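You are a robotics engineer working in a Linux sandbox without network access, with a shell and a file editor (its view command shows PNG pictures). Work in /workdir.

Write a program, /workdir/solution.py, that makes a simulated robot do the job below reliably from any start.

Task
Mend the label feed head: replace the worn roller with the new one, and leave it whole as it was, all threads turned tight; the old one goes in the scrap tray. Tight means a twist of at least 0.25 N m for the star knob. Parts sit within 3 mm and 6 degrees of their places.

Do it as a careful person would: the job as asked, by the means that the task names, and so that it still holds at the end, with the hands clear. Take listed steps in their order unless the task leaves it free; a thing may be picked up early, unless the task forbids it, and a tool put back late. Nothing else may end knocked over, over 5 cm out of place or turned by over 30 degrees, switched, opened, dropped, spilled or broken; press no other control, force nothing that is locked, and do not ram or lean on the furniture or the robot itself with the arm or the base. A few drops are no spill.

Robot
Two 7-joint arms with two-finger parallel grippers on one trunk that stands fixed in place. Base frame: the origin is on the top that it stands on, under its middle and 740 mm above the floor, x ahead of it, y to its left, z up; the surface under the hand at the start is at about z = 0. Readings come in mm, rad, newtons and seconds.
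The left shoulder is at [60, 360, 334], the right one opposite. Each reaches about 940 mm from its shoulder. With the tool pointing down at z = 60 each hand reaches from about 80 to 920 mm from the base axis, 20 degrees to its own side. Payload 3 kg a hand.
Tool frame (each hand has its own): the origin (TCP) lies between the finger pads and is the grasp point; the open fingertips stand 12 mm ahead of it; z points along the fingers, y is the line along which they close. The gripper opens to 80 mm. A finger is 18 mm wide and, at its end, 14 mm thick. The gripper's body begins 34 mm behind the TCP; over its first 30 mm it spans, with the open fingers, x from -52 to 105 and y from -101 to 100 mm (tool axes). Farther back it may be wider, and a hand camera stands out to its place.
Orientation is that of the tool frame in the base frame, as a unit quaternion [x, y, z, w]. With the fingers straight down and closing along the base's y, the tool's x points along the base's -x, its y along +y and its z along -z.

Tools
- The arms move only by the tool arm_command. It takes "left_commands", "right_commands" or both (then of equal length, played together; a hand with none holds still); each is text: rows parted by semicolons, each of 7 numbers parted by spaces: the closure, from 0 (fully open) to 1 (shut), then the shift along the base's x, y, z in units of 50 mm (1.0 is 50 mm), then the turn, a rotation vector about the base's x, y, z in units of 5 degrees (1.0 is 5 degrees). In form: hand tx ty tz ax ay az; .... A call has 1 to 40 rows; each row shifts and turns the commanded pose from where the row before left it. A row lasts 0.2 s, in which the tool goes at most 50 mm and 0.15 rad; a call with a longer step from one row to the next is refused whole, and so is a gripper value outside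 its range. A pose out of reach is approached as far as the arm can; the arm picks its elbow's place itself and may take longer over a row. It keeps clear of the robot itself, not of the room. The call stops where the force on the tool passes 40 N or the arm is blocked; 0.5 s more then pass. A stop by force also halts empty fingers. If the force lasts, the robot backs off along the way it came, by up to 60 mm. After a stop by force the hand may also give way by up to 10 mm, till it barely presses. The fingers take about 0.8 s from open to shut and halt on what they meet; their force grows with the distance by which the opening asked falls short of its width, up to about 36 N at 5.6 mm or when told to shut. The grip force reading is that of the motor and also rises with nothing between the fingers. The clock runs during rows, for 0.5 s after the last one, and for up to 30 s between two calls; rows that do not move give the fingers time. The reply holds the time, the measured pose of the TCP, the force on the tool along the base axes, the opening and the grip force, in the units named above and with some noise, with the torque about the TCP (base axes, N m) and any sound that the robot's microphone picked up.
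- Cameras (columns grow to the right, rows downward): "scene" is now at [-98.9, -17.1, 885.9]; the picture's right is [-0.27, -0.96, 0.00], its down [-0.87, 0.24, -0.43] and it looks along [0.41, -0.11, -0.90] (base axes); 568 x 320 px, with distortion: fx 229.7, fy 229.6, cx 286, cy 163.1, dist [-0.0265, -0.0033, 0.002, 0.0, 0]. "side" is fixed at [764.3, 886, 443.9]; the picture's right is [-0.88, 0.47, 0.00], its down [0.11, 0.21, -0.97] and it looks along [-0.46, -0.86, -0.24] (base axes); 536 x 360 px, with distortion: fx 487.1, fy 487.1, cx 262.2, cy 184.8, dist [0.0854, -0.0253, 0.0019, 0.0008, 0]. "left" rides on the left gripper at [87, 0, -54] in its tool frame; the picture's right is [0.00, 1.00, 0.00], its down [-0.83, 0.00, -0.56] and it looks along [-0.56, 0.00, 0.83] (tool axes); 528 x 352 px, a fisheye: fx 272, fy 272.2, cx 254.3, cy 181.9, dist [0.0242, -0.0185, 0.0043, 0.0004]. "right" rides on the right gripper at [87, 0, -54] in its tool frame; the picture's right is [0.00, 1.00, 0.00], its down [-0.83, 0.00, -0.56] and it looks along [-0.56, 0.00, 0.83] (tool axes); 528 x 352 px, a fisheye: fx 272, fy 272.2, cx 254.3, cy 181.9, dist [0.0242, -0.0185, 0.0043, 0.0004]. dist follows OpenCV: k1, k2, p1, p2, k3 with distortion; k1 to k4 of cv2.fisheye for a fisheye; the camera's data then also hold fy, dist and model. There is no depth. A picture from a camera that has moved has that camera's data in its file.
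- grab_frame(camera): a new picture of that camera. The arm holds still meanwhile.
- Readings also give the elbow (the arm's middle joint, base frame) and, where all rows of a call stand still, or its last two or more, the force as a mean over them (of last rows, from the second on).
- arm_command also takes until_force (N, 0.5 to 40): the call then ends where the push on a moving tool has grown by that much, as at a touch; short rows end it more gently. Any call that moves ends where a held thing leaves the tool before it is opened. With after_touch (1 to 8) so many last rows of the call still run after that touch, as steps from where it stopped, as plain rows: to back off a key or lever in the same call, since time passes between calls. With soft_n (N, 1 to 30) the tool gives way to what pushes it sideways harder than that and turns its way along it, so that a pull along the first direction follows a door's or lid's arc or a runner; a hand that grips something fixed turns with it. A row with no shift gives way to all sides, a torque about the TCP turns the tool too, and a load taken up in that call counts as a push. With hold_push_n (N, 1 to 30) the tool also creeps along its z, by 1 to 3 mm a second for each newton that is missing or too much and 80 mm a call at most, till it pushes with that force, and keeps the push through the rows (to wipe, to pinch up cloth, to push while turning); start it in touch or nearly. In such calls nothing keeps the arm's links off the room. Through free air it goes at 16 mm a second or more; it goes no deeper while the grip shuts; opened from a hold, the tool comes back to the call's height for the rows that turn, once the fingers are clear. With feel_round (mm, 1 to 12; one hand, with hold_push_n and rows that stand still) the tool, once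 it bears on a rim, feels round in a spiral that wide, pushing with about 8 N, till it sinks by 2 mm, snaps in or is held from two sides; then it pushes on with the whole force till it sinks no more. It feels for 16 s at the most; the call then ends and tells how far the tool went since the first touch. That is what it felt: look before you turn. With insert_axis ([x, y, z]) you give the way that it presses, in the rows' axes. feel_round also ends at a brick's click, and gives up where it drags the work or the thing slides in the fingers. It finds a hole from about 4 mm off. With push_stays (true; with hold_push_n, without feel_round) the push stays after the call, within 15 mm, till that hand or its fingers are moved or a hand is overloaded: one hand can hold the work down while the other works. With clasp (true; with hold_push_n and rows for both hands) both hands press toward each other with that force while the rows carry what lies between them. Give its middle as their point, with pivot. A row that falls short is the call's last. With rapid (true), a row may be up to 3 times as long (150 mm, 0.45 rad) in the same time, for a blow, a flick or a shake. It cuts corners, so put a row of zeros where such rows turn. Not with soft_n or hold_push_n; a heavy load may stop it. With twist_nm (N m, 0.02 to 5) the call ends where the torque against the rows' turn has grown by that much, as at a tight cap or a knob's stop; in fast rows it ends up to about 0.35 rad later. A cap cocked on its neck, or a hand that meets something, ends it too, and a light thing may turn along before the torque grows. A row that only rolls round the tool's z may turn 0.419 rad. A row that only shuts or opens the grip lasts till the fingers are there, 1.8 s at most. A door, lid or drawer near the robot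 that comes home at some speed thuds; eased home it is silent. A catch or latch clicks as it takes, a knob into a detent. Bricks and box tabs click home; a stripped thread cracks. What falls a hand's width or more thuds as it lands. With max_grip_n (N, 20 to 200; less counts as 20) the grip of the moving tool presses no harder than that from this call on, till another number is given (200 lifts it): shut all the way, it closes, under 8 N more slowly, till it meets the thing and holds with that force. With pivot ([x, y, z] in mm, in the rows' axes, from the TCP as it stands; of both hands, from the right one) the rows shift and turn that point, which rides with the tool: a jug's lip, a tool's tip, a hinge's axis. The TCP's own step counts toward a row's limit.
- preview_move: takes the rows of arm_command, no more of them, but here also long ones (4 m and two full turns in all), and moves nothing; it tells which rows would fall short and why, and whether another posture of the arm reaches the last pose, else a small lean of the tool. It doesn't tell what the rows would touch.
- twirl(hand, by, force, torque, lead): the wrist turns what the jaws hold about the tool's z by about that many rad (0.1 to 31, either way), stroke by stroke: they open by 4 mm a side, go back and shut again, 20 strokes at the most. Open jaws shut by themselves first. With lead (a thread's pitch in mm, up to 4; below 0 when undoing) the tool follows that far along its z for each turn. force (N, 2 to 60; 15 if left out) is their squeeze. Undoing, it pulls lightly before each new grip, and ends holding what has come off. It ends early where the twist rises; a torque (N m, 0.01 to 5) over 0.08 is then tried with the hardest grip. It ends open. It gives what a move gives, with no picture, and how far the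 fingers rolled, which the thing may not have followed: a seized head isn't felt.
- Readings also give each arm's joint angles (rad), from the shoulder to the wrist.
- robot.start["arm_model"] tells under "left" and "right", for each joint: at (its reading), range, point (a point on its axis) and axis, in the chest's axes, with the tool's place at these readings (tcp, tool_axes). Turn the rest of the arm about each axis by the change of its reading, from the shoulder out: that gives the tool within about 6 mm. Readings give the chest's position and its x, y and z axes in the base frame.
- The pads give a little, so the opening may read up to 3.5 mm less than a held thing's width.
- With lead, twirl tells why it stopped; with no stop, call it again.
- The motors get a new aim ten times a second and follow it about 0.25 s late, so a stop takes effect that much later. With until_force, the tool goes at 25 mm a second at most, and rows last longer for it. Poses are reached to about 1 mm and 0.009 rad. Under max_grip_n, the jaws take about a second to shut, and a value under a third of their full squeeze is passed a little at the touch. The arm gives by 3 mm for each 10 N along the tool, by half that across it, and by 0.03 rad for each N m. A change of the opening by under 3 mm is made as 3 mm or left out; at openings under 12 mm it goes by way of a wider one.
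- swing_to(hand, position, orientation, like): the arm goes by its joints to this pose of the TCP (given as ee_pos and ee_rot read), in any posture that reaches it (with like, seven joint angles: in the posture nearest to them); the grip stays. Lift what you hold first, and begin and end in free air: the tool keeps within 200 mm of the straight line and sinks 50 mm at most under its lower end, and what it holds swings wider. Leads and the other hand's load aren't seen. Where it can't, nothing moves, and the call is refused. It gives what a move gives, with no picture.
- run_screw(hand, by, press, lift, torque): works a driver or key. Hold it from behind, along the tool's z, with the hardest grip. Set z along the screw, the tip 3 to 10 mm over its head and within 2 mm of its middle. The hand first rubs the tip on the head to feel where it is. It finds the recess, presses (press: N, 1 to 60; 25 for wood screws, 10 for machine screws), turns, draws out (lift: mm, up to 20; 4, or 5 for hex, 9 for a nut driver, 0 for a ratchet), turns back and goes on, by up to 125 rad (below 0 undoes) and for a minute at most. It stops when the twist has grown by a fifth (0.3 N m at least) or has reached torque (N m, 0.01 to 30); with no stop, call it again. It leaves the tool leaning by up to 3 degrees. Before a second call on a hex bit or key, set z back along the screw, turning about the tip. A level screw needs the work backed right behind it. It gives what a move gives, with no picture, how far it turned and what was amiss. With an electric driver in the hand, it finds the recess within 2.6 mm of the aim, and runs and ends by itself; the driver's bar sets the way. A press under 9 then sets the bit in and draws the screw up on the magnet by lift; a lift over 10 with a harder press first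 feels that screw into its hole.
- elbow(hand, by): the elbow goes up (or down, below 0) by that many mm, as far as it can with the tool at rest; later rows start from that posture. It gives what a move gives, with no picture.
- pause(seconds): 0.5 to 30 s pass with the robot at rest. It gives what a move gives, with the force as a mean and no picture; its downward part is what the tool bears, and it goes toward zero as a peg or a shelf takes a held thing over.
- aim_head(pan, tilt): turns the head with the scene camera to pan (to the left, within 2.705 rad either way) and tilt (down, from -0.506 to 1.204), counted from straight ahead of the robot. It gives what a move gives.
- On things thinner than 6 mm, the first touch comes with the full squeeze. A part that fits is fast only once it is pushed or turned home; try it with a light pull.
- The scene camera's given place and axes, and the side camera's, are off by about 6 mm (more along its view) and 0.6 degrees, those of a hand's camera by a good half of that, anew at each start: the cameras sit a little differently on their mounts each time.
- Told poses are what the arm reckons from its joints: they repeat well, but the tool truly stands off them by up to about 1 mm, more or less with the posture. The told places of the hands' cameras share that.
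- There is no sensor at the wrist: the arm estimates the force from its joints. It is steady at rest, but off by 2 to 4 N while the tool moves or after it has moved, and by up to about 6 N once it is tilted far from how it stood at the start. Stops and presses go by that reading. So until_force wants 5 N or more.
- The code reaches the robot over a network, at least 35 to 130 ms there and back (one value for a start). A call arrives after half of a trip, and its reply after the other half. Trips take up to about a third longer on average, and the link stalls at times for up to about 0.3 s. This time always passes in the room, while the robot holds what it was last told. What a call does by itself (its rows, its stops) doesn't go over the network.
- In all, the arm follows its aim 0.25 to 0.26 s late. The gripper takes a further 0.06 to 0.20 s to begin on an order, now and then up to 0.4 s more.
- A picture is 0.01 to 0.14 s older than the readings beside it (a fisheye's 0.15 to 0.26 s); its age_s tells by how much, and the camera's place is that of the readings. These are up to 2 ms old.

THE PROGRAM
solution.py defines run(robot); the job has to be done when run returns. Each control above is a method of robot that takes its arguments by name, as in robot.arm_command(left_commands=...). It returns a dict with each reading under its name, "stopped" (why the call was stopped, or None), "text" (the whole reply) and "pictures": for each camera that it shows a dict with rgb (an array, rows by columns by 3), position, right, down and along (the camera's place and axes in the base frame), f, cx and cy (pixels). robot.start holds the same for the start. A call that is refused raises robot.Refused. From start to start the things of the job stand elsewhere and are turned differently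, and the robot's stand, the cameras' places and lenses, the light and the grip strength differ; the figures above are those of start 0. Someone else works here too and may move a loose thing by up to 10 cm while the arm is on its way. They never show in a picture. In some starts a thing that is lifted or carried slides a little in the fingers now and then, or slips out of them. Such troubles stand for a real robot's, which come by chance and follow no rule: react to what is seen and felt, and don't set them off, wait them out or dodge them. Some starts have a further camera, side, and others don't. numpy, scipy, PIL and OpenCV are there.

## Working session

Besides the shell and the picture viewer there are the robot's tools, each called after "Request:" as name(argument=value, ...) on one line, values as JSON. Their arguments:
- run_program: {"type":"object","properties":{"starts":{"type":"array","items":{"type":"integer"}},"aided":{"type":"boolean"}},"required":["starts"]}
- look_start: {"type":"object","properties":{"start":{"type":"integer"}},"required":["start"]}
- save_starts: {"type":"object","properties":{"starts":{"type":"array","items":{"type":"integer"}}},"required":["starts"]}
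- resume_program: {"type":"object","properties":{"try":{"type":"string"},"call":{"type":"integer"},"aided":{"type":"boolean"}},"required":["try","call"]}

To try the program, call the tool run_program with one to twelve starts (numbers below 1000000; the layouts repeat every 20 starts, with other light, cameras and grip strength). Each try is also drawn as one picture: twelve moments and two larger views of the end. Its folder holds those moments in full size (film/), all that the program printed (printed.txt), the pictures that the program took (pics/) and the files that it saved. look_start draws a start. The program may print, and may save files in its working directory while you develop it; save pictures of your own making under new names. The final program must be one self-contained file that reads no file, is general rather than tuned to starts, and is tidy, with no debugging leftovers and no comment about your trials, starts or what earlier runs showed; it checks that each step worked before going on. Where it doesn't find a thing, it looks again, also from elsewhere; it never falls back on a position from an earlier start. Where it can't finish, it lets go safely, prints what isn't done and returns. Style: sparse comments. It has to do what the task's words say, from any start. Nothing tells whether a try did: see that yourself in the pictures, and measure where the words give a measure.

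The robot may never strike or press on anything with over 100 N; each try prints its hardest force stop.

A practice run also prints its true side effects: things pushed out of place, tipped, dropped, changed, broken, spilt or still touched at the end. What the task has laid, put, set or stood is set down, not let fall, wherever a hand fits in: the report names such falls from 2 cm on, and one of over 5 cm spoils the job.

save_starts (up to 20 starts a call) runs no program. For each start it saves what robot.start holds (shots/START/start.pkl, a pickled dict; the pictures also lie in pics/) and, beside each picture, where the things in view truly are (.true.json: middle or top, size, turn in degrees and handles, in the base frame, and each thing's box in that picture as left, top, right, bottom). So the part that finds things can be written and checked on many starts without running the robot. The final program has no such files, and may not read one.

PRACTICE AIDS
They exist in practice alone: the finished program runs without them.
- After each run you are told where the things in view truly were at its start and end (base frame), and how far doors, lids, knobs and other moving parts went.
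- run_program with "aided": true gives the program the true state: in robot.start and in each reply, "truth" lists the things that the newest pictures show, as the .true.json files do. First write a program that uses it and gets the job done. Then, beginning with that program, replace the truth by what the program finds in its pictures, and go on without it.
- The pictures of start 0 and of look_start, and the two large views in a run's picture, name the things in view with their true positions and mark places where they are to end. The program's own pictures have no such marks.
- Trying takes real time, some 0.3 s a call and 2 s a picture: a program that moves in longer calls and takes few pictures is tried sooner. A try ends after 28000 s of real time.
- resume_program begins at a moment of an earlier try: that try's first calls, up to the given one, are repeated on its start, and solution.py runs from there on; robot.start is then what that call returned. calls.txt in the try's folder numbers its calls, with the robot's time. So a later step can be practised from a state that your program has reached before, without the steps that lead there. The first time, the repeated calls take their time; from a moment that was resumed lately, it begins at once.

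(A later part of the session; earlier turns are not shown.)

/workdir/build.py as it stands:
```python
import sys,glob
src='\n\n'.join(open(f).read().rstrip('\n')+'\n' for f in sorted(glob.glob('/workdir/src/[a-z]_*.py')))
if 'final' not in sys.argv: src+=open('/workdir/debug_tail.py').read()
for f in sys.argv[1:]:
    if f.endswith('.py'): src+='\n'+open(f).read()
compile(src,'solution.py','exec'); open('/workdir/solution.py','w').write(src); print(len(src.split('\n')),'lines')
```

```bash
cd /workdir && cat src/f_room.py src/e_arm.py
```

```text
TRUNK = [Prism(ring(58, n=24), 0, 90), Prism(rectangle(-150, 74, -27, 27, 12), 90, 115),
         Prism(rectangle(-120, 25, -25, 25, 12), 115, 500)]
ARM_BASE = [Prism(ring(85, n=32), 0, 40), Prism(ring(68, n=32), 40, 140), Prism(ring(56, n=24), 140, 280),
            Prism(ring(50, n=32) * (1, 2.1), 290, 380)]
CARRY_HEIGHT = 60


def gap(points, tool, boxes):
    """The least distance, up to 30, from points to boxes that ride with the tool; below 0 where one is inside."""
    Q = apply(inverse(tool), points)
    Q = Q[((Q > boxes[:, 0].min(0) - 30) & (Q < boxes[:, 1].max(0) + 30)).all(1)]
    outside = np.abs(Q[:, None] - boxes.mean(1)) - (boxes[:, 1] - boxes[:, 0]) / 2
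    return (np.linalg.norm(np.maximum(outside, 0), axis=2) + np.minimum(outside.max(2), 0)).min(initial=30)


def lowest(tool, boxes):
    """The height of the lowest corner of boxes that ride with the tool."""
    return tool[2, 3] + (boxes * tool[2, :3]).min(1).sum(1).min()


class Workplace:
    """What stands where, and how the arms get about among it."""

    def __init__(self, robot):
        self.link = Link(robot)
        self.arms = [Arm(self.link, hand) for hand in ('left', 'right')]
        self.knobs = [knob('first star knob'), knob('second star knob')]
        self.bridge, self.collar, self.tray = bridge(), collar(), tray()
        self.worn, self.new = roller('worn roller', 'brown', 'light'), roller('new roller', 'red', 'grey')
        self.parts = [*self.knobs, self.bridge, self.collar, self.tray, self.worn, self.new]
        self.head, self.bench, self.scene_error = None, None, np.zeros(3)
        self.bumps = []

    def other(self, arm):
        return self.arms[arm is self.arms[0]]

    def obstacles(self, arm, but=None):
        shapes = TRUNK + [shape.placed(self.other(arm).base) for shape in ARM_BASE]
        if self.head is not None:
            shapes += [shape.placed(self.head) for shape in HEAD_BASE + HEAD_BODY]
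        points = [shape.levels().reshape(-1, 3) for shape in shapes]
        points += [apply(p.pose, p.points) for p in self.parts if p.pose is not None and p not in (but, arm.held)]
        standing = self.bench.standing if self.bench else np.zeros((0, 3))
        if but:
            standing = standing[np.linalg.norm(standing - apply(but.pose, but.middle), axis=1) > 60]
            if any(apart(place, but.pose) < 30 for place in arm.balks):  # Do without the margin round the leaflet.
                standing[standing[:, 0] < self.bench.back, 0] += 20
        return np.vstack([standing, *points, *self.bumps])

    def clearance(self, points, tool, boxes):
        """The hand's gap to the points, or the wrist's to the feed head; a slanting wrist hangs far down."""
        if self.head is None:
            return gap(points, tool, boxes)
        wrist = np.abs(apply(inverse(self.head) @ tool, -207 * UP)) - (100, 65, 130)
        return min(gap(points, tool, boxes), np.linalg.norm(np.maximum(wrist, 0)) - 45 - 1.6 * lean(tool @ DOWN))

    def low_route(self, arm, goal):
        """The straight way to the goal, no higher above the bench than what stands there calls for."""
        points, boxes, path = self.obstacles(arm), arm.boxes(), arm.path([goal], 20, 8)
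        heights = []
        for T in path:
            T = raised(T, -lowest(T, boxes))
            blocked = [z for z in range(CARRY_HEIGHT, 200, 12) if self.clearance(points, raised(T, z), boxes) < 18]
            heights.append(max(blocked, default=CARRY_HEIGHT - 12) + 12)
        heights = maximum_filter1d(heights, 3)
        corners = np.flatnonzero(np.diff(heights, 2, prepend=-1, append=-1))
        return [raised(path[i], heights[i] - lowest(path[i], boxes)) for i in corners] + [goal]

    def routes(self, arm, goal):
        """Ways to the goal, the low and straight ones first."""
        if arm.held:
            yield self.low_route(arm, goal)
        start = arm.pose
        line = goal[:3, 3] - start[:3, 3]
        angles = (arm.angles(start) + arm.angles(goal)) / 2
        low = max(start[2, 3], goal[2, 3])
        for z in [low] + [z for z in (130, 155, 180, 205, 260, 340, 400) if z > low + 8]:
            for aside in (0, 60, -60, 140, -140):
                at = start[:3, 3] + line / 2 + aside * unit(np.cross(UP, line))
                middle = at_level(tool_pose(at, angles[0], angles[1:]), z)
                yield [at_level(start, z), middle, at_level(goal, z), goal]
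                if z > goal[2, 3] + 20:
                    yield [at_level(start, z), middle, goal]
                if z > start[2, 3] + 20:
                    yield [raised(start, 10), middle, at_level(goal, z), goal]

    def route(self, arm, goal, *onward):
        """A clear way that the arm can go to the goal, and on from there."""
        points, boxes = self.obstacles(arm), arm.boxes()
        ends = [(T[:3, 3], self.clearance(points, T, boxes) - 2) for T in (arm.pose, goal)]
        slack = min(0, arm.slack(arm.pose) - 5, arm.slack(goal) - 5)

        def clear(T, room):
            room = min(room, *(least + 0.01 * room * np.linalg.norm(T[:3, 3] - end) for end, least in ends))
            return arm.slack(T) > slack and self.clearance(points, T, boxes) >= room

        ways = (way for room in (15, 4) for way in self.routes(arm, goal)
                if all(clear(T, room) for T in arm.path(way, 20, 15)))
        for way in islice(ways, 8):
            verdict = arm.preview(*way, *onward)
            if 'fall short' not in verdict:
                return way
            if 'no clear posture' in verdict:
                break
        return None

    def travel(self, arm, choices):
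        """Goes to the first pose of the first choice whose poses can all be reached, and returns that choice."""
        choice = []
        for choice in choices:
            if arm.parked:
                self.park(self.other(arm))
                arm.parked = False
                arm.swing(np.clip(arm.bearing(choice[0]), -55, 55), 430)
            way = self.route(arm, *choice)
            if way:
                try:
                    arm.go(*way)
                except Blocked:
                    arm.balks.append(choice[0])
                    raise
                return choice
        arm.balks += choice[:1]
        raise Blocked(f'the {arm.hand} arm finds no clear way')

    def ranked(self, arm, tools, opening, but=None, count=5, room=-5):
        """The most comfortable of some tool poses; a pin right between the fingers is not in their way."""
        points, boxes = self.obstacles(arm, but), np.array(hand_boxes(opening), float)
        rated = [(self.clearance(points[np.hypot(*(points[:, :2] - T[:2, 3]).T) > 8], T, boxes), T)
                 for T in tools if arm.likely(T) and lowest(T, boxes) > -0.5]
        rated.sort(key=lambda item: arm.effort(item[1]) - min(item[0], 25))
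        return [T for clearance, T in rated if clearance > room][:count]

    def bump(self, points):
        """Notes that something was felt at these points."""
        self.bumps += [point + at_height(ring(8, n=8), 0) for point in points]

    def back_off(self, arm):
        """A move out of a tight place: up, with a tilt if the wrist needs it, or else toward the bench's middle."""
        x, y, z = arm.pose[:3, 3]
        rise, inward = min(140, Arm.HIGH - z) * UP, 50 * unit(np.array([400 - x, -y, 0]))
        tilted = [(rise, tilt) for tilt in ring(25, n=6)]
        for shift, tilt in [(rise, (0, 0)), *tilted, (rise / 3, (0, 0)), (inward, (0, 0))]:
            goal = frame(arm.pose[:3, 3] + shift, rot=turn((*tilt, 0)) @ arm.pose[:3, :3])
            if 'fall short' not in arm.preview(goal):
                arm.go(goal, until_force=10)
                return

    def park(self, arm):
        """Points the arm out to its side, where it leaves the most room for the other one."""
        if arm.parked:
            return
        for _ in range(4):
            bearings = (np.clip(arm.side * arm.bearing(arm.pose), -20, 60), 20, 45)
            with suppress(Blocked):
                self.travel(arm, [[arm.polar(arm.side * bearing, 430, Arm.HIGH)] for bearing in bearings])
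            if arm.pose[2, 3] > Arm.HIGH - 30:
                arm.swing(90 * arm.side, 490)
                arm.parked = True
                return
            self.back_off(arm)
        raise Blocked(f'the {arm.hand} arm can not get clear of the bench')

    def overview(self, pan=0.0):
        for arm in self.arms:
            self.park(arm)
        self.link.call('aim_head', pan=pan, tilt=1.1)
        picture = self.link.picture('scene')
        return View(picture, frame(self.scene_error) @ camera_pose(picture))

    def free_spots(self, part, arms, wanted):
        """Poses on the bare bench for a part, in reach of the arms; near ones with the wanted room come first."""
        cells = self.bench.cells[::4, ::4].reshape(-1, 3)
        radii = {arm: np.linalg.norm(cells[:, :2] - arm.shoulder, axis=1) for arm in self.arms}
        stretch = np.max([np.abs(radii[arm] - 515) for arm in arms], axis=0)
        cramped = sum(np.maximum(beyond, 0) for beyond in (
            stretch - 180, 230 - np.linalg.norm(cells, axis=1), *(310 - radius for radius in radii.values())))
        usable = (cells[:, 0] > 110) & (stretch < 225)
        cells, cramped = cells[usable], cramped[usable]
        others = np.vstack([apply(p.pose, p.points) for p in self.parts if p.pose is not None and p is not part])
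        others = cKDTree(np.vstack([others, self.bench.standing])[:, :2])
        axis = np.outer(np.linspace(-85, 85, 7) if part.long else [0], (1, 0, 0))
        base_cost = np.linalg.norm(cells - self.head[:3, 3], axis=1) + 4 * cramped
        base_cost += sum(300 * (np.linalg.norm(cells[:, :2] - place[:2, 3], axis=1) < 70) for place in arms[0].balks)
        spots = []
        for yaw in heading(self.head[:3, 0]) + np.array((0, -30, 30, -60, 60) if part.long else (0,)):
            line = cells[:, None] + apply(frame(yaw=yaw), axis)
            room = np.minimum(self.bench.room_at(line), others.query(line[..., :2])[0] - 10).min(1)
            cost = base_cost + np.interp(room / wanted, (0.33, 0.6, 1), (13 * wanted, wanted**2 / 45, 0))
            spots += [(cost[i], frame(cells[i], yaw)) for i in np.flatnonzero(room > 25)]
        return [pose for _, pose in sorted(spots, key=lambda item: item[0])]
class Mishap(Exception):
    """A step went wrong and may be tried again."""


class Blocked(Mishap):
    """An arm could not get where it was to go."""


class Unfinished(Exception):
    """The job can't go on."""


def tool_pose(at, yaw, tilt=(0, 0)):
    return frame(at, rot=turn((*tilt, 0)) @ turn((0, 0, yaw))) @ DOWN


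class Link:
    """The robot with its latest readings."""

    def __init__(self, robot):
        self.robot, self.reading = robot, robot.start

    def call(self, control, **arguments):
        self.reading = getattr(self.robot, control)(**arguments)
        return self.reading

    def picture(self, camera):
        return self.robot.grab_frame(camera=camera)['pictures'][camera]


class Arm:
    NEAR, MIDDLE, FAR, TWIST, HIGH = 270, 522, 790, 150, 420

    def __init__(self, link, hand):
        self.link, self.hand = link, hand
        self.side = 1 if hand == 'left' else -1
        self.shoulder = np.array(link.robot.start['arm_model'][hand]['point'][0][:2], float)
        self.mount, self.calibrated = MOUNT, False
        self.opening, self.parked = 80.0, False
        self.held, self.hold = None, None
        self.balks = []

    def read(self, name):
        return np.array(self.link.reading[f'{self.hand}_{name}'], float)

    @property
    def pose(self):
        return frame(self.read('ee_pos'), rot=Rotation.from_quat(self.read('ee_rot')).as_matrix())

    @property
    def base(self):
        return frame((*self.shoulder, 0), -self.side * np.degrees(self.read('joint angles')[0]))

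    def radius(self, T):
        return np.linalg.norm(T[:2, 3] - self.shoulder)

    def bearing(self, T):
        return heading(T[:2, 3] - self.shoulder)

    def strain(self, T):
        """How far a place is from the middle of the arm's range; more where the arm has balked before."""
        return abs(self.radius(T) - self.MIDDLE) + 100 * sum(apart(T, place) < 90 for place in self.balks)

    def easy_yaw(self, T):
        """The yaw at which the wrist is in the middle of its range."""
        return self.bearing(T) - 45 * self.side

    def polar(self, bearing, radius, z, twist=0):
        at = frame((*self.shoulder, z), bearing) @ frame((radius, 0, 0))
        return tool_pose(at[:3, 3], self.easy_yaw(at) + twist)

    def angles(self, T):
        R = (T @ DOWN)[:3, :3]
        x, y, z, w = Rotation.from_matrix(R).as_quat()
        yaw = self.easy_yaw(T) + wrap(np.degrees(2 * np.arctan2(z, w)) - self.easy_yaw(T))
        return np.array([yaw, *Rotation.from_matrix(R @ turn((0, 0, -yaw))).as_rotvec(degrees=True)[:2]])

    def twist(self, T):
        return self.angles(T)[0] - self.easy_yaw(T)

    def slack(self, T):
        """How far inside its range the wrist is at a tool pose; low down, it comes nearer to the shoulder."""
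        wrist = T @ WRIST
        near = np.interp(wrist[2, 3] + WRIST[2, 3], (15, 55, 130), (195, 235, self.NEAR))
        return min(self.radius(wrist) - near, self.FAR - self.radius(wrist))

    def likely(self, T):
        return self.slack(T) > 0 and abs(self.twist(T)) <= self.TWIST

    def effort(self, T):
        """A cost for a twisted wrist, the edge of the range, and fingers that point back at the shoulder."""
        inward = self.radius(T @ WRIST) - self.radius(T)
        return 0.04 * abs(self.twist(T)) + 0.1 * max(40 - self.slack(T), 0) + 0.04 * inward

    def path(self, poses, step, degrees):
        """Poses in small steps from the present one through the given ones."""
        path = [self.pose]
        for goal in poses:
            a, b = (np.append(T[:3, 3], self.angles(T)) for T in (path[-1], goal))
            shifted, turned = np.linalg.norm((b - a)[:3]), abs(b[3] - a[3]) + np.linalg.norm((b - a)[4:])
            n = 1 + int(max(shifted / step, turned / degrees))
            path += [tool_pose(p[:3], p[3], p[4:]) for p in np.linspace(a, b, n + 1)[1:]]
        return path

    def row(self, shift=(0, 0, 0), degrees=(0, 0, 0)):
        numbers = (1 - self.opening / 80, *np.divide(shift, 50), *np.divide(degrees, 5))
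        return ' '.join(f'{number:.5f}' for number in numbers)

    def rows(self, poses, step=42, degrees=8):
        path = self.path(poses, step, degrees)
        return [self.row(b[:3, 3] - a[:3, 3], Rotation.from_matrix(b[:3, :3] @ a[:3, :3].T).as_rotvec(degrees=True))
                for a, b in zip(path, path[1:])]

    def preview(self, *poses):
        rows = self.rows(poses, 150, 40)[:40]
        return self.link.robot.preview_move(**{f'{self.hand}_commands': ';'.join(rows)})['text']

    def send(self, rows, **limits):
        """Plays rows; tells whether one of the limits ended them."""
        for first in range(0, len(rows), 40):
            commands = {f'{self.hand}_commands': ';'.join(rows[first:first + 40])}
            reply = self.link.call('arm_command', **commands, **limits)
            if reply['stopped'] and self.held:
                self.link.call('pause', seconds=0.5)
            self.check_hold()
            if reply['stopped'] and limits:
                return True
            if reply['stopped'] or 'out of reach' in reply['text']:
                raise Blocked(f"the {self.hand} arm was held up: {reply['stopped'] or 'out of reach'}")
        return False

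    def empty(self, part):
        return self.read('gripper_width') < (4 if part.long else max(0.4 * part.width, 9))

    def release_opening(self):
        return max(self.held.width, self.read('gripper_width')) + 22

    def check_hold(self):
        part = self.held
        if part:
            part.pose = self.pose @ self.hold
            if self.empty(part):
                self.held = None
                if apart(part.pose, part.seat) < 4 and part.pose[2, 3] < part.pin_top + 3:
                    part.pose, part.seated = part.seat, True
                else:
                    part.lose()
                raise Mishap(f'the {part.name} slipped out of the fingers')

    def go(self, *poses, step=None, **limits):
        return self.send(self.rows(poses, step or (20 if self.held else 42)) + [self.row()] * 2, **limits)

    def swing(self, bearing, radius):
        """Swings round high above the bench, with the elbow upright."""
        start = self.bearing(self.pose)
        for on_way in np.linspace(start, bearing, 2 + int(abs(bearing - start) / 50))[1:]:
            goal = self.polar(on_way, radius, self.HIGH)
            posture = [-self.side * np.radians(on_way), 0, 0, 2, 0, 1.4, -np.pi / 4]
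            self.link.call('swing_to', hand=self.hand, position=goal[:3, 3].tolist(), like=posture,
                           orientation=Rotation.from_matrix(goal[:3, :3]).as_quat().tolist())

    def align(self, goal, within=0.35):
        for _ in range(3):
            error = inverse(goal) @ self.pose
            turned = np.degrees(Rotation.from_matrix(error[:3, :3]).magnitude())
            if np.linalg.norm(error[:2, 3]) < within and abs(error[2, 3]) < 1 and turned < within:
                return
            self.go(goal, step=20)

    def lift(self, by, force):
        """Moves straight up, or down below 0; tells whether it met that force."""
        n = 1 + int(by / 4 if by > 0 else -by / 2)
        return self.send([self.row((0, 0, by / n))] * n + [self.row()], until_force=force)

    def spin(self, degrees, rise=0.0, **limits):
        n = 1 + int(abs(degrees) / 22)
        return self.send([self.row((0, 0, rise / n), (0, 0, degrees / n))] * n + [self.row()], **limits)

    def open(self, opening, rise=0.0):
        """Moves the fingers; if their tips catch on something, it goes on a little higher."""
        self.held, self.opening = None, min(opening, 80.0)
        for rise in (rise, 1.0, 1.0):
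            with suppress(Blocked):
                return self.send([self.row(rise * UP)] + [self.row()] * (1 if opening else 2))

    def shut(self, part):
        self.open(0.0)
        if self.empty(part):
            self.open(part.width + 20)
            self.go(raised(self.pose, 30))
            part.lose()
            raise Mishap(f'the fingers missed the {part.name}')
        if not part.period and part.pose[:3, 2] @ self.pose[:3, 2] > 0:
            part.pose = part.pose @ part.flip
        self.held, self.hold = part, inverse(self.pose) @ part.pose

    def view(self):
        picture = self.link.picture(self.hand)
        tool = frame(self.read('ee_pos'), rot=(camera_pose(picture) @ inverse(MOUNT))[:3, :3])
        view = View(picture, tool @ self.mount)
        view.tool = tool
        view.hidden = view.cover(fingers(self.read('gripper_width') + (5 if self.held else 0)), tool)
        if not self.held:
            view.hidden = cv2.dilate(view.hidden, np.ones((3, 3) if self.calibrated else (15, 15), np.uint8))
        return view

    def measure_hold(self):
        """Finds how the held part lies between the fingers."""
        if not self.calibrated:
            return
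        view, part = self.view(), self.held
        before = inverse(self.mount) @ DOWN
        after = DOWN @ self.hold
        spread = (4, 1, 4, 0.7, 6, 1.5 if part.period else 0.01)
        shapes = [shape for shape in part.shapes if shape.colour]

        def attempt(x, z, pitch):
            start = nudge((x, 0, z, 0, pitch, 0)) @ after
            v, share = fit(lambda v: [(view, shape, before @ nudge(v) @ start) for shape in shapes], spread)
            return share, DOWN @ nudge(v) @ start

        share, hold = attempt(0, 0, 0)
        if share < 0.66:
            others = [attempt(x, z, pitch) for x in (-6, 0, 6) for z in (-7, -3, 2) for pitch in (-14, 0, 14)]
            share, hold = best([(share + 0.05, hold), *others])
        if share > 0.45:
            self.hold = hold
            part.pose = self.pose @ hold

    def boxes(self, opening=None):
        boxes = hand_boxes(opening or max(self.opening, self.read('gripper_width')))
        if self.held:
            points = apply(self.hold, self.held.points)
            boxes.append((points.min(0), points.max(0)))
        return np.array(boxes, float)

    def can_pass(self, least_lean):
        """Whether it holds the bridge by one end, rolled over at least so far, so that the other hand can right it."""
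        hold = DOWN @ self.hold
        return self.held.long and apply(hold, self.held.middle)[0] > 45 and lean(hold) > least_lean

    def awkward(self):
        """Whether the held part lies too far off its usual place in the fingers."""
        off = DOWN @ self.hold @ frame(self.held.grip * UP)
        misfit = abs(self.read('gripper_width') - self.held.width)
        return lean(off) > 5 or np.linalg.norm(off[:3, 3]) > 7 or misfit > 4.5
```

```bash
cd /workdir && python build.py tmp/mix.py && tail -5 solution.py && cat debug_tail.py | head -80
```

```text
1754 lines
                held, arm.held = arm.held, None
                arm.opening = part.width + 12; arm.send([arm.row()] * 2)
                arm.opening = 0; arm.held = held; arm.send([arm.row()] * 4)
    return _travel0(self, arm, choices)
Repair.travel = travel


# ---- debug hooks (dev build only)
import pickle as _pk, time as _tm, traceback as _tb
np.set_printoptions(precision=1, suppress=True, linewidth=200)
_LOG = open('log.txt', 'w'); _N = [0]; _CALLS = [0]; _STATE = {}
def _log(*a):
    print(*a, file=_LOG, flush=True)
def _fmt(T):
    return 'None' if T is None else f'{T[:3,3]} y{heading(T[:3,0]):.1f} l{lean(T):.1f}'
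def _t():
    return _STATE['job'].link.reading.get('time_s')
_call = Link.call
def call(self, control, **kw):
    r = _call(self, control, **kw)
    ex = [l for l in r['text'].split('\n') if 'stops so far' not in l and not l.startswith(('left_', 'right_', 'chest', 'head pan', 'time_s')) and 'joints allow' not in l and 'stops so far' not in l and l.strip()]
    h = kw.get('hand') or ('right' if 'right_commands' in kw else 'left')
    n = len(kw.get(h + '_commands', '').split(';'))
    _log(f"      t={r['time_s']} {control[:5]} {h[0]} n={n} {({k: v for k, v in kw.items() if 'commands' not in k and k not in ('hand', 'like', 'position', 'orientation')}) or ''} p={r[h+'_ee_pos']} w={r[h+'_gripper_width']} F={r[h+'_wrist_force']} Mz={r[h+'_moment'][2]}", [e.replace('the force on the tool ','').replace('(left hand)','').replace('(right hand)','').split(';')[0][:90] for e in ex] or '')
    return r
Link.call = call
_pic = Link.picture
def picture(self, camera):
    r = self.robot.grab_frame(camera=camera); p = r['pictures'][camera]; _N[0] += 1
    arm = {a.hand: a for a in _STATE['job'].arms}.get(camera)
    _STATE['truth'] = r.get('truth') or []
    _pk.dump(dict(pic=p, hand=camera, truth=r.get('truth'), read={k: v for k, v in self.reading.items() if k != 'pictures'},
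                  mount=arm and arm.mount, held=arm and arm.held and arm.held.name, hold=arm and arm.hold,
                  poses={q.name: q.pose for q in _STATE['job'].parts}, head=_STATE['job'].head), open(f'v{_N[0]:03d}.pkl', 'wb'))
    return p
Link.picture = picture
def _true(part):
    key = {'first': 'star knob', 'second': 'star knob'}.get(part.name.split()[0], part.name)
    ts = [t for t in _STATE.get('truth', []) if key in t['name'] and 'centre' in t]
    if part.pose is None or not ts: return ''
    c = apply(part.pose, part.middle); t = min(ts, key=lambda t: np.linalg.norm(c - t['centre']))
    return f"| true {t['centre']} y{t['yaw']} l{t['tilt']} err {c - t['centre']}"
def _wrap(cls, name, after=None):
    f = getattr(cls, name)
    def g(self, *a, **k):
        tag = ' '.join(str(getattr(x, 'name', getattr(x, 'hand', ''))) for x in a)
        if not after: _log(f'  > {name} {tag} t={_t()}')
        r = f(self, *a, **k)
        if after: _log(f'    {name} {tag} v{_N[0]:03d}', after(self, r, *a))
        return r
    setattr(cls, name, g)
for _n in ('survey', 'take_off', 'scrap', 'put_back', 'screw_on', 'inspect', 'pick', 'set_down', 'lay_aside', 'pull_off', 'put_on', 'search', 'withdraw', 'hand_over'):
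    _wrap(Repair, _n)
_wrap(Arm, 'measure_hold', lambda s, r: f"{r} hold {_fmt(DOWN @ s.hold @ frame(s.held.grip * UP))} at {_fmt(s.held.pose)} {_true(s.held)}")
_wrap(Repair, 'sight', lambda s, r, arm, part: f'{r} {_fmt(part.pose)} {_true(part)}')
_locate = locate
def locate(views, part, place, c):
    r = _locate(views, part, place, c); old = part.pose; part.pose = r if r is not None else frame(place); t = _true(part); part.pose = old
    _log(f'    locate {part.name} v{_N[0]:03d} near {place} -> {_fmt(r)} {t}'); return r
_wrap(Repair, 'stance', lambda s, r, *a: _fmt(r))
_calibrate = calibrate
def calibrate(*a):
    r = _calibrate(*a); _log(f'    calibrate q={r[0]:.2f} {_fmt(r[1])} mount {r[2][:3,3]}'); return r
_wrap(Repair, 'travel', lambda s, r, arm, *a: f'-> {r[0][:3,3]} yaw {arm.angles(r[0])} twist {arm.twist(r[0]):.0f}')
_preview = Arm.preview
def preview(self, *poses):
    t = _preview(self, *poses)
    if 'fall short' in t: _log('    preview fails', ' '.join(str(p[:3, 3].round()) for p in poses), self.angles(poses[-1]).round(), t[t.find('(row'):].replace('no clear posture reaches the last pose from here', 'NCP').replace('another posture of the arm reaches the last pose', 'OTHER')[:130])
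    return t
Arm.preview = preview
_fit = fit
def fit(*a, **k):
    v, q = _fit(*a, **k); _STATE.setdefault('q', []).append(round(float(q), 2)); return v, q
_l0 = _log
def _log(*a):
    q = _STATE.pop('q', None)
    _l0(*a, *(['q', q if len(q) < 8 else (q[0], max(q), len(q))] if q else []))
_init = Repair.__init__
def init(self, robot):
    _STATE['job'] = self; _init(self, robot)
Repair.__init__ = init
_run, _print = run, print
def run(robot):
    global print
    def print(*a, **k):
```

Request:
run_program(starts=[7,18,19,13,47,58,59,62,65,71,76,89], aided=true)

```text
start 7: the program ran to its end; ended at 632 s after 336 calls; force stops 0; side effects: none; picture: runs/034_start7/film.png
truly, at the start (base frame, mm): drive roller middle [305.0, 70.0, 63.0], turned -90.0 degrees; new roller middle [213.0, 274.0, 28.0], turned 16.0 degrees; blue bridge middle [305.0, 50.0, 102.0], turned -90.0 degrees; star knob middle [305.0, 128.0, 117.0], turned -90.0 degrees; star knob middle [305.0, -28.0, 117.0], turned -90.0 degrees; worn roller middle [305.0, 33.0, 57.0], turned -90.0 degrees; scrap tray top [350.0, -220.0, 4.0], turned -90.0 degrees; leaflet middle [552.0, -77.0, 133.0], turned -92.0 degrees; scrap tray middle [350.0, -220.0, 19.0], turned -90.0 degrees; parts rest middle [420.0, 320.0, 8.0], turned -90.0 degrees
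truly, at the end (base frame, mm): drive roller middle [305.0, 70.0, 63.0], turned -90.0 degrees; new roller middle [209.0, -3.0, 20.0], turned 23.0 degrees; brass collar middle [176.0, -22.0, 6.0], turned -39.0 degrees; blue bridge middle [460.0, -439.0, 4.0], turned -30.0 degrees; star knob middle [179.0, 80.0, 12.0], turned 60.0 degrees; star knob middle [320.0, 260.0, 12.0], turned 90.0 degrees; worn roller middle [349.0, -222.0, 32.0], turned 151.0 degrees; scrap tray top [350.0, -220.0, 4.0], turned -90.0 degrees
Stopped, as it went wrong too often. Not done: put on the new roller; put on the collar; put on the bridge; ti
robot time 631.9 real 898 pictures 43

start 18: the program ran to its end; ended at 1204 s after 1256 calls; force stops 0; side effects: none; picture: runs/034_start18/film.png
truly, at the start (base frame, mm): drive roller middle [255.0, 120.0, 63.0], turned -90.0 degrees; new roller middle [56.0, 233.0, 28.0], turned -44.0 degrees; blue bridge middle [255.0, 100.0, 102.0], turned -90.0 degrees; star knob middle [255.0, 178.0, 117.0], turned -90.0 degrees; star knob middle [255.0, 22.0, 117.0], turned -90.0 degrees; worn roller middle [255.0, 83.0, 57.0], turned -90.0 degrees; scrap tray top [300.0, -170.0, 4.0], turned -90.0 degrees; leaflet middle [593.0, 89.0, 133.0], turned -89.0 degrees; parts rest middle [370.0, 370.0, 8.0], turned -90.0 degrees
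truly, at the end (base frame, mm): drive roller middle [255.0, 120.0, 63.0], turned -90.0 degrees; new roller middle [-21.0, 175.0, 28.0], turned -43.0 degrees; brass collar middle [420.0, 200.0, 6.0], turned 179.0 degrees; blue bridge middle [460.0, -300.0, 4.0], turned -90.0 degrees; star knob middle [399.0, 101.0, 12.0], turned 46.0 degrees; star knob middle [420.0, -19.0, 12.0], turned 75.0 degrees; worn roller middle [322.0, -173.0, 32.0], turned -142.0 degrees; scrap tray top [300.0, -170.0, 4.0], turned -90.0 degrees
Stopped, as it went wrong too often. Not done: put on the new roller; put on the collar; put on the bridge; ti
robot time 1204.0 real 2625 pictures 34

start 19: the program ran to its end; ended at 678 s after 370 calls; force stops 0; side effects: none; picture: runs/034_start19/film.png
truly, at the start (base frame, mm): drive roller middle [255.0, 120.0, 63.0], turned -90.0 degrees; new roller middle [342.0, 176.0, 28.0], turned -137.0 degrees; brass collar middle [255.0, 83.0, 91.0], turned -90.0 degrees; blue bridge middle [255.0, 100.0, 102.0], turned -90.0 degrees; star knob middle [255.0, 178.0, 117.0], turned -90.0 degrees; star knob middle [255.0, 22.0, 117.0], turned -90.0 degrees; worn roller middle [255.0, 83.0, 57.0], turned -90.0 degrees; scrap tray top [300.0, -170.0, 4.0], turned -90.0 degrees; leaflet middle [580.0, 14.0, 133.0], turned -99.0 degrees; parts rest middle [370.0, 370.0, 8.0], turned -90.0 degrees; scrap tray middle [300.0, -170.0, 19.0], turned -90.0 degrees
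truly, at the end (base frame, mm): drive roller middle [255.0, 120.0, 63.0], turned -90.0 degrees; new roller middle [255.0, 84.0, 57.0], turned 163.0 degrees; brass collar middle [255.0, 83.0, 91.0], turned -103.0 degrees; blue bridge middle [284.0, 43.0, 38.0], turned -100.0 degrees; star knob middle [399.0, 80.0, 12.0], turned 44.0 degrees; star knob middle [400.0, -19.0, 12.0], turned -45.0 degrees; worn roller middle [321.0, -169.0, 32.0], turned -140.0 degrees; scrap tray top [300.0, -170.0, 4.0], turned -90.0 degrees
Stopped, as it went wrong too often. Not done: put on the bridge; tighten the first star knob; tighten the sec
robot time 677.8 real 961 pictures 49

start 13: the program ran to its end; ended at 1037 s after 517 calls; force stops 4, the hardest at 42 N; side effects: none; picture: runs/034_start13/film.png
truly, at the start (base frame, mm): drive roller middle [255.0, 120.0, 63.0], turned -90.0 degrees; new roller middle [150.0, 161.0, 28.0], turned -85.0 degrees; brass collar middle [255.0, 83.0, 91.0], turned -90.0 degrees; blue bridge middle [255.0, 100.0, 102.0], turned -90.0 degrees; star knob middle [255.0, 178.0, 117.0], turned -90.0 degrees; star knob middle [255.0, 22.0, 117.0], turned -90.0 degrees; worn roller middle [255.0, 83.0, 57.0], turned -90.0 degrees; scrap tray top [300.0, -170.0, 4.0], turned -90.0 degrees; leaflet middle [521.0, -31.0, 133.0], turned -100.0 degrees; parts rest middle [370.0, 370.0, 8.0], turned -90.0 degrees; scrap tray middle [300.0, -170.0, 19.0], turned -90.0 degrees
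truly, at the end (base frame, mm): drive roller middle [255.0, 121.0, 63.0], turned -90.0 degrees; new roller middle [150.0, 161.0, 28.0], turned -85.0 degrees; brass collar middle [520.0, -484.0, 6.0], turned -105.0 degrees; blue bridge middle [360.0, -460.0, 4.0], turned -30.0 degrees; star knob middle [399.0, 221.0, 12.0], turned 45.0 degrees; star knob middle [440.0, -421.0, 12.0], turned -27.0 degrees; worn roller middle [255.0, 83.0, 57.0], turned -90.0 degrees; scrap tray top [300.0, -170.0, 4.0], turned -90.0 degrees
Stopped, as it went wrong too often. Not done: take off the collar; put the worn roller in the scrap tray; put
robot time 1036.7 real 1297 pictures 77

start 47: the program ran to its end; ended at 1551 s after 835 calls; force stops 0; side effects: none; picture: runs/034_start47/film.png
truly, at the start (base frame, mm): drive roller middle [305.0, 70.0, 63.0], turned -90.0 degrees; new roller middle [213.0, 274.0, 28.0], turned 16.0 degrees; blue bridge middle [305.0, 50.0, 102.0], turned -90.0 degrees; star knob middle [305.0, 128.0, 117.0], turned -90.0 degrees; star knob middle [305.0, -28.0, 117.0], turned -90.0 degrees; worn roller middle [305.0, 33.0, 57.0], turned -90.0 degrees; scrap tray top [350.0, -220.0, 4.0], turned -90.0 degrees; leaflet middle [552.0, -77.0, 133.0], turned -92.0 degrees; parts rest middle [420.0, 320.0, 8.0], turned -90.0 degrees; narrow label roll middle [670.0, -520.0, 25.0], turned -90.0 degrees; scrap tray middle [350.0, -220.0, 19.0], turned -90.0 degrees
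truly, at the end (base frame, mm): drive roller middle [305.0, 70.0, 63.0], turned -90.0 degrees; new roller middle [541.0, -320.0, 28.0], turned 78.0 degrees; brass collar middle [181.0, -39.0, 6.0], turned -30.0 degrees; blue bridge middle [401.0, -440.0, 4.0], turned -30.0 degrees; star knob middle [180.0, 80.0, 12.0], turned 60.0 degrees; star knob middle [320.0, 260.0, 12.0], turned 150.0 degrees; worn roller middle [344.0, -241.0, 32.0], turned 87.0 degrees; scrap tray top [349.0, -219.0, 4.0], turned -91.0 degrees
Stopped, as it went wrong too often. Not done: put on the new roller; put on the collar; put on the bridge; ti
robot time 1550.7 real 2008 pictures 186

start 58: the program ran to its end; ended at 504 s after 272 calls; force stops 0; side effects: worn roller was dropped, not set down; picture: runs/034_start58/film.png
truly, at the start (base frame, mm): drive roller middle [255.0, 120.0, 63.0], turned -90.0 degrees; new roller middle [56.0, 233.0, 28.0], turned -44.0 degrees; blue bridge middle [255.0, 100.0, 102.0], turned -90.0 degrees; star knob middle [255.0, 178.0, 117.0], turned -90.0 degrees; star knob middle [255.0, 22.0, 117.0], turned -90.0 degrees; worn roller middle [255.0, 83.0, 57.0], turned -90.0 degrees; scrap tray top [300.0, -170.0, 4.0], turned -90.0 degrees; leaflet middle [593.0, 89.0, 133.0], turned -89.0 degrees; parts rest middle [370.0, 370.0, 8.0], turned -90.0 degrees; scrap tray middle [300.0, -170.0, 19.0], turned -90.0 degrees
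truly, at the end (base frame, mm): drive roller middle [255.0, 120.0, 63.0], turned -90.0 degrees; new roller middle [56.0, 233.0, 28.0], turned -44.0 degrees; brass collar middle [420.0, -1.0, 6.0], turned 178.0 degrees; blue bridge middle [480.0, -280.0, 4.0], turned -150.0 degrees; star knob middle [422.0, 105.0, 14.0], turned 27.0 degrees; star knob middle [420.0, 220.0, 12.0], turned 177.0 degrees; worn roller middle [437.0, 172.0, 20.0], turned 147.0 degrees; scrap tray top [300.0, -170.0, 4.0], turned -90.0 degrees
Stopped, as it went wrong too often. Not done: put the worn roller in the scrap tray; put on the new roller; p
robot time 504.2 real 739 pictures 31

start 59: the program ran to its end; ended at 823 s after 448 calls; force stops 0; side effects: none; picture: runs/034_start59/film.png
truly, at the start (base frame, mm): drive roller middle [255.0, 120.0, 63.0], turned -90.0 degrees; new roller middle [342.0, 176.0, 28.0], turned -137.0 degrees; brass collar middle [255.0, 83.0, 91.0], turned -90.0 degrees; blue bridge middle [255.0, 100.0, 102.0], turned -90.0 degrees; star knob middle [255.0, 178.0, 117.0], turned -90.0 degrees; star knob middle [255.0, 22.0, 117.0], turned -90.0 degrees; worn roller middle [255.0, 83.0, 57.0], turned -90.0 degrees; scrap tray top [300.0, -170.0, 4.0], turned -90.0 degrees; leaflet middle [580.0, 14.0, 133.0], turned -99.0 degrees; parts rest middle [370.0, 370.0, 8.0], turned -90.0 degrees; scrap tray middle [300.0, -170.0, 19.0], turned -90.0 degrees
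truly, at the end (base frame, mm): drive roller middle [255.0, 120.0, 63.0], turned -90.0 degrees; new roller middle [342.0, 176.0, 28.0], turned -137.0 degrees; brass collar middle [440.0, 239.0, 6.0], turned 147.0 degrees; blue bridge middle [420.0, -340.0, 4.0], turned -150.0 degrees; star knob middle [420.0, 99.0, 12.0], turned 60.0 degrees; star knob middle [464.0, -1.0, 12.0], turned 64.0 degrees; worn roller middle [499.0, -437.0, 20.0], turned -81.0 degrees; scrap tray top [298.0, -200.0, 4.0], turned -103.0 degrees
Stopped, as it went wrong too often. Not done: put the worn roller in the scrap tray; put on the new roller; p
robot time 822.8 real 1068 pictures 78

start 62: the program ran to its end; ended at 819 s after 425 calls; force stops 0; side effects: none; picture: runs/034_start62/film.png
truly, at the start (base frame, mm): drive roller middle [255.0, -180.0, 63.0], turned -90.0 degrees; new roller middle [83.0, -100.0, 28.0], turned 92.0 degrees; blue bridge middle [255.0, -200.0, 102.0], turned -90.0 degrees; star knob middle [255.0, -122.0, 117.0], turned -90.0 degrees; star knob middle [255.0, -278.0, 117.0], turned -90.0 degrees; worn roller middle [255.0, -217.0, 57.0], turned -90.0 degrees; scrap tray top [300.0, -470.0, 4.0], turned -90.0 degrees; scrap tray middle [300.0, -470.0, 19.0], turned -90.0 degrees; leaflet middle [554.0, -216.0, 133.0], turned -82.0 degrees; parts rest middle [370.0, 70.0, 8.0], turned -90.0 degrees
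truly, at the end (base frame, mm): drive roller middle [255.0, -180.0, 63.0], turned -90.0 degrees; new roller middle [83.0, -100.0, 28.0], turned 92.0 degrees; brass collar middle [380.0, -80.0, 6.0], turned 21.0 degrees; blue bridge middle [520.0, 280.0, 4.0], turned -30.0 degrees; star knob middle [260.0, 21.0, 12.0], turned 135.0 degrees; star knob middle [481.0, 106.0, 12.0], turned -137.0 degrees; worn roller middle [319.0, 52.0, 19.0], turned -109.0 degrees; scrap tray top [300.0, -470.0, 4.0], turned -90.0 degrees
Stopped, as it went wrong too often. Not done: put the worn roller in the scrap tray; put on the new roller; p
robot time 819.3 real 1077 pictures 64

start 65: the program ran to its end; ended at 885 s after 495 calls; force stops 0; side effects: none; picture: runs/034_start65/film.png
truly, at the start (base frame, mm): drive roller middle [305.0, -180.0, 63.0], turned -90.0 degrees; new roller middle [177.0, 28.0, 28.0], turned -85.0 degrees; brass collar middle [305.0, -217.0, 91.0], turned -90.0 degrees; blue bridge middle [305.0, -200.0, 102.0], turned -90.0 degrees; star knob middle [305.0, -122.0, 117.0], turned -90.0 degrees; star knob middle [305.0, -278.0, 117.0], turned -90.0 degrees; worn roller middle [305.0, -217.0, 57.0], turned -90.0 degrees; scrap tray top [350.0, -470.0, 4.0], turned -90.0 degrees; leaflet middle [641.0, -165.0, 133.0], turned -91.0 degrees; scrap tray middle [350.0, -470.0, 19.0], turned -90.0 degrees; parts rest middle [420.0, 70.0, 8.0], turned -90.0 degrees
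truly, at the end (base frame, mm): drive roller middle [305.0, -180.0, 63.0], turned -90.0 degrees; new roller middle [305.0, -216.0, 57.0], turned -109.0 degrees; brass collar middle [305.0, -217.0, 91.0], turned -88.0 degrees; blue bridge middle [305.0, -200.0, 102.0], turned -90.0 degrees; star knob middle [305.0, -122.0, 117.0], turned 113.0 degrees; star knob middle [350.0, -226.0, 38.0], turned 60.0 degrees; worn roller middle [346.0, -491.0, 32.0], turned -62.0 degrees; scrap tray top [350.0, -470.0, 4.0], turned -90.0 degrees
Stopped, as it went wrong too often. Not done: tighten the second star knob; check the head.
robot time 884.9 real 1232 pictures 60

start 71: the program ran to its end; ended at 677 s after 383 calls; force stops 0; side effects: pinch roller is still touched; picture: runs/034_start71/film.png
truly, at the start (base frame, mm): drive roller middle [255.0, -180.0, 63.0], turned -90.0 degrees; new roller middle [104.0, -73.0, 28.0], turned 104.0 degrees; brass collar middle [255.0, -217.0, 91.0], turned -90.0 degrees; blue bridge middle [255.0, -200.0, 102.0], turned -90.0 degrees; star knob middle [255.0, -122.0, 117.0], turned -90.0 degrees; star knob middle [255.0, -278.0, 117.0], turned -90.0 degrees; worn roller middle [255.0, -217.0, 57.0], turned -90.0 degrees; scrap tray top [300.0, -470.0, 4.0], turned -90.0 degrees; leaflet middle [565.0, -212.0, 133.0], turned -97.0 degrees; scrap tray middle [300.0, -470.0, 19.0], turned -90.0 degrees; parts rest middle [370.0, 70.0, 8.0], turned -90.0 degrees
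truly, at the end (base frame, mm): drive roller middle [255.0, -180.0, 63.0], turned -90.0 degrees; new roller middle [60.0, -46.0, 19.0], turned -68.0 degrees; brass collar middle [280.0, 0.0, 6.0], turned -54.0 degrees; blue bridge middle [219.0, 61.0, 4.0], turned -120.0 degrees; star knob middle [399.0, -100.0, 12.0], turned -120.0 degrees; star knob middle [399.0, -201.0, 12.0], turned -135.0 degrees; worn roller middle [321.0, -512.0, 32.0], turned -31.0 degrees; scrap tray top [300.0, -470.0, 4.0], turned -90.0 degrees
Stopped, as it went wrong too often. Not done: put on the new roller; put on the collar; put on the bridge; ti
robot time 677.4 real 980 pictures 42

start 76: the program ran to its end; ended at 1675 s after 896 calls; force stops 0; side effects: none; picture: runs/034_start76/film.png
truly, at the start (base frame, mm): drive roller middle [305.0, -130.0, 63.0], turned -90.0 degrees; new roller middle [173.0, 24.0, 28.0], turned -84.0 degrees; brass collar middle [305.0, -167.0, 91.0], turned -90.0 degrees; blue bridge middle [305.0, -150.0, 102.0], turned -90.0 degrees; star knob middle [305.0, -72.0, 117.0], turned -90.0 degrees; star knob middle [305.0, -228.0, 117.0], turned -90.0 degrees; worn roller middle [305.0, -167.0, 57.0], turned -90.0 degrees; scrap tray top [350.0, -420.0, 4.0], turned -90.0 degrees; leaflet middle [620.0, -81.0, 133.0], turned -80.0 degrees; scrap tray middle [350.0, -420.0, 19.0], turned -90.0 degrees; parts rest middle [420.0, 120.0, 8.0], turned -90.0 degrees
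truly, at the end (base frame, mm): drive roller middle [305.0, -130.0, 63.0], turned -90.0 degrees; new roller middle [604.0, 381.0, 28.0], turned -156.0 degrees; brass collar middle [440.0, -40.0, 6.0], turned 34.0 degrees; blue bridge middle [480.0, 282.0, 4.0], turned -30.0 degrees; star knob middle [460.0, -160.0, 12.0], turned -120.0 degrees; star knob middle [301.0, 81.0, 12.0], turned 136.0 degrees; worn roller middle [366.0, -399.0, 32.0], turned 50.0 degrees; scrap tray top [350.0, -420.0, 4.0], turned -90.0 degrees
Stopped, as it went wrong too often. Not done: put on the new roller; put on the collar; put on the bridge; ti
robot time 1674.9 real 1954 pictures 193

start 89: the program ran to its end; ended at 1125 s after 609 calls; force stops 0; side effects: none; picture: runs/034_start89/film.png
truly, at the start (base frame, mm): drive roller middle [255.0, 120.0, 63.0], turned -90.0 degrees; new roller middle [405.0, 200.0, 28.0], turned 91.0 degrees; blue bridge middle [255.0, 100.0, 102.0], turned -90.0 degrees; star knob middle [255.0, 178.0, 117.0], turned -90.0 degrees; star knob middle [255.0, 22.0, 117.0], turned -90.0 degrees; worn roller middle [255.0, 83.0, 57.0], turned -90.0 degrees; scrap tray top [300.0, -170.0, 4.0], turned -90.0 degrees; leaflet middle [561.0, 98.0, 133.0], turned -93.0 degrees; parts rest middle [370.0, 370.0, 8.0], turned -90.0 degrees
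truly, at the end (base frame, mm): drive roller middle [255.0, 120.0, 63.0], turned -90.0 degrees; new roller middle [255.0, 83.0, 57.0], turned -87.0 degrees; blue bridge middle [255.0, 100.0, 102.0], turned -90.0 degrees; star knob middle [255.0, 178.0, 117.0], turned 111.0 degrees; star knob middle [255.0, 22.0, 117.0], turned 116.0 degrees; worn roller middle [324.0, -176.0, 32.0], turned -140.0 degrees; scrap tray top [300.0, -170.0, 4.0], turned -90.0 degrees
The feed head is mended.
robot time 1125.0 real 1592 pictures 79
```

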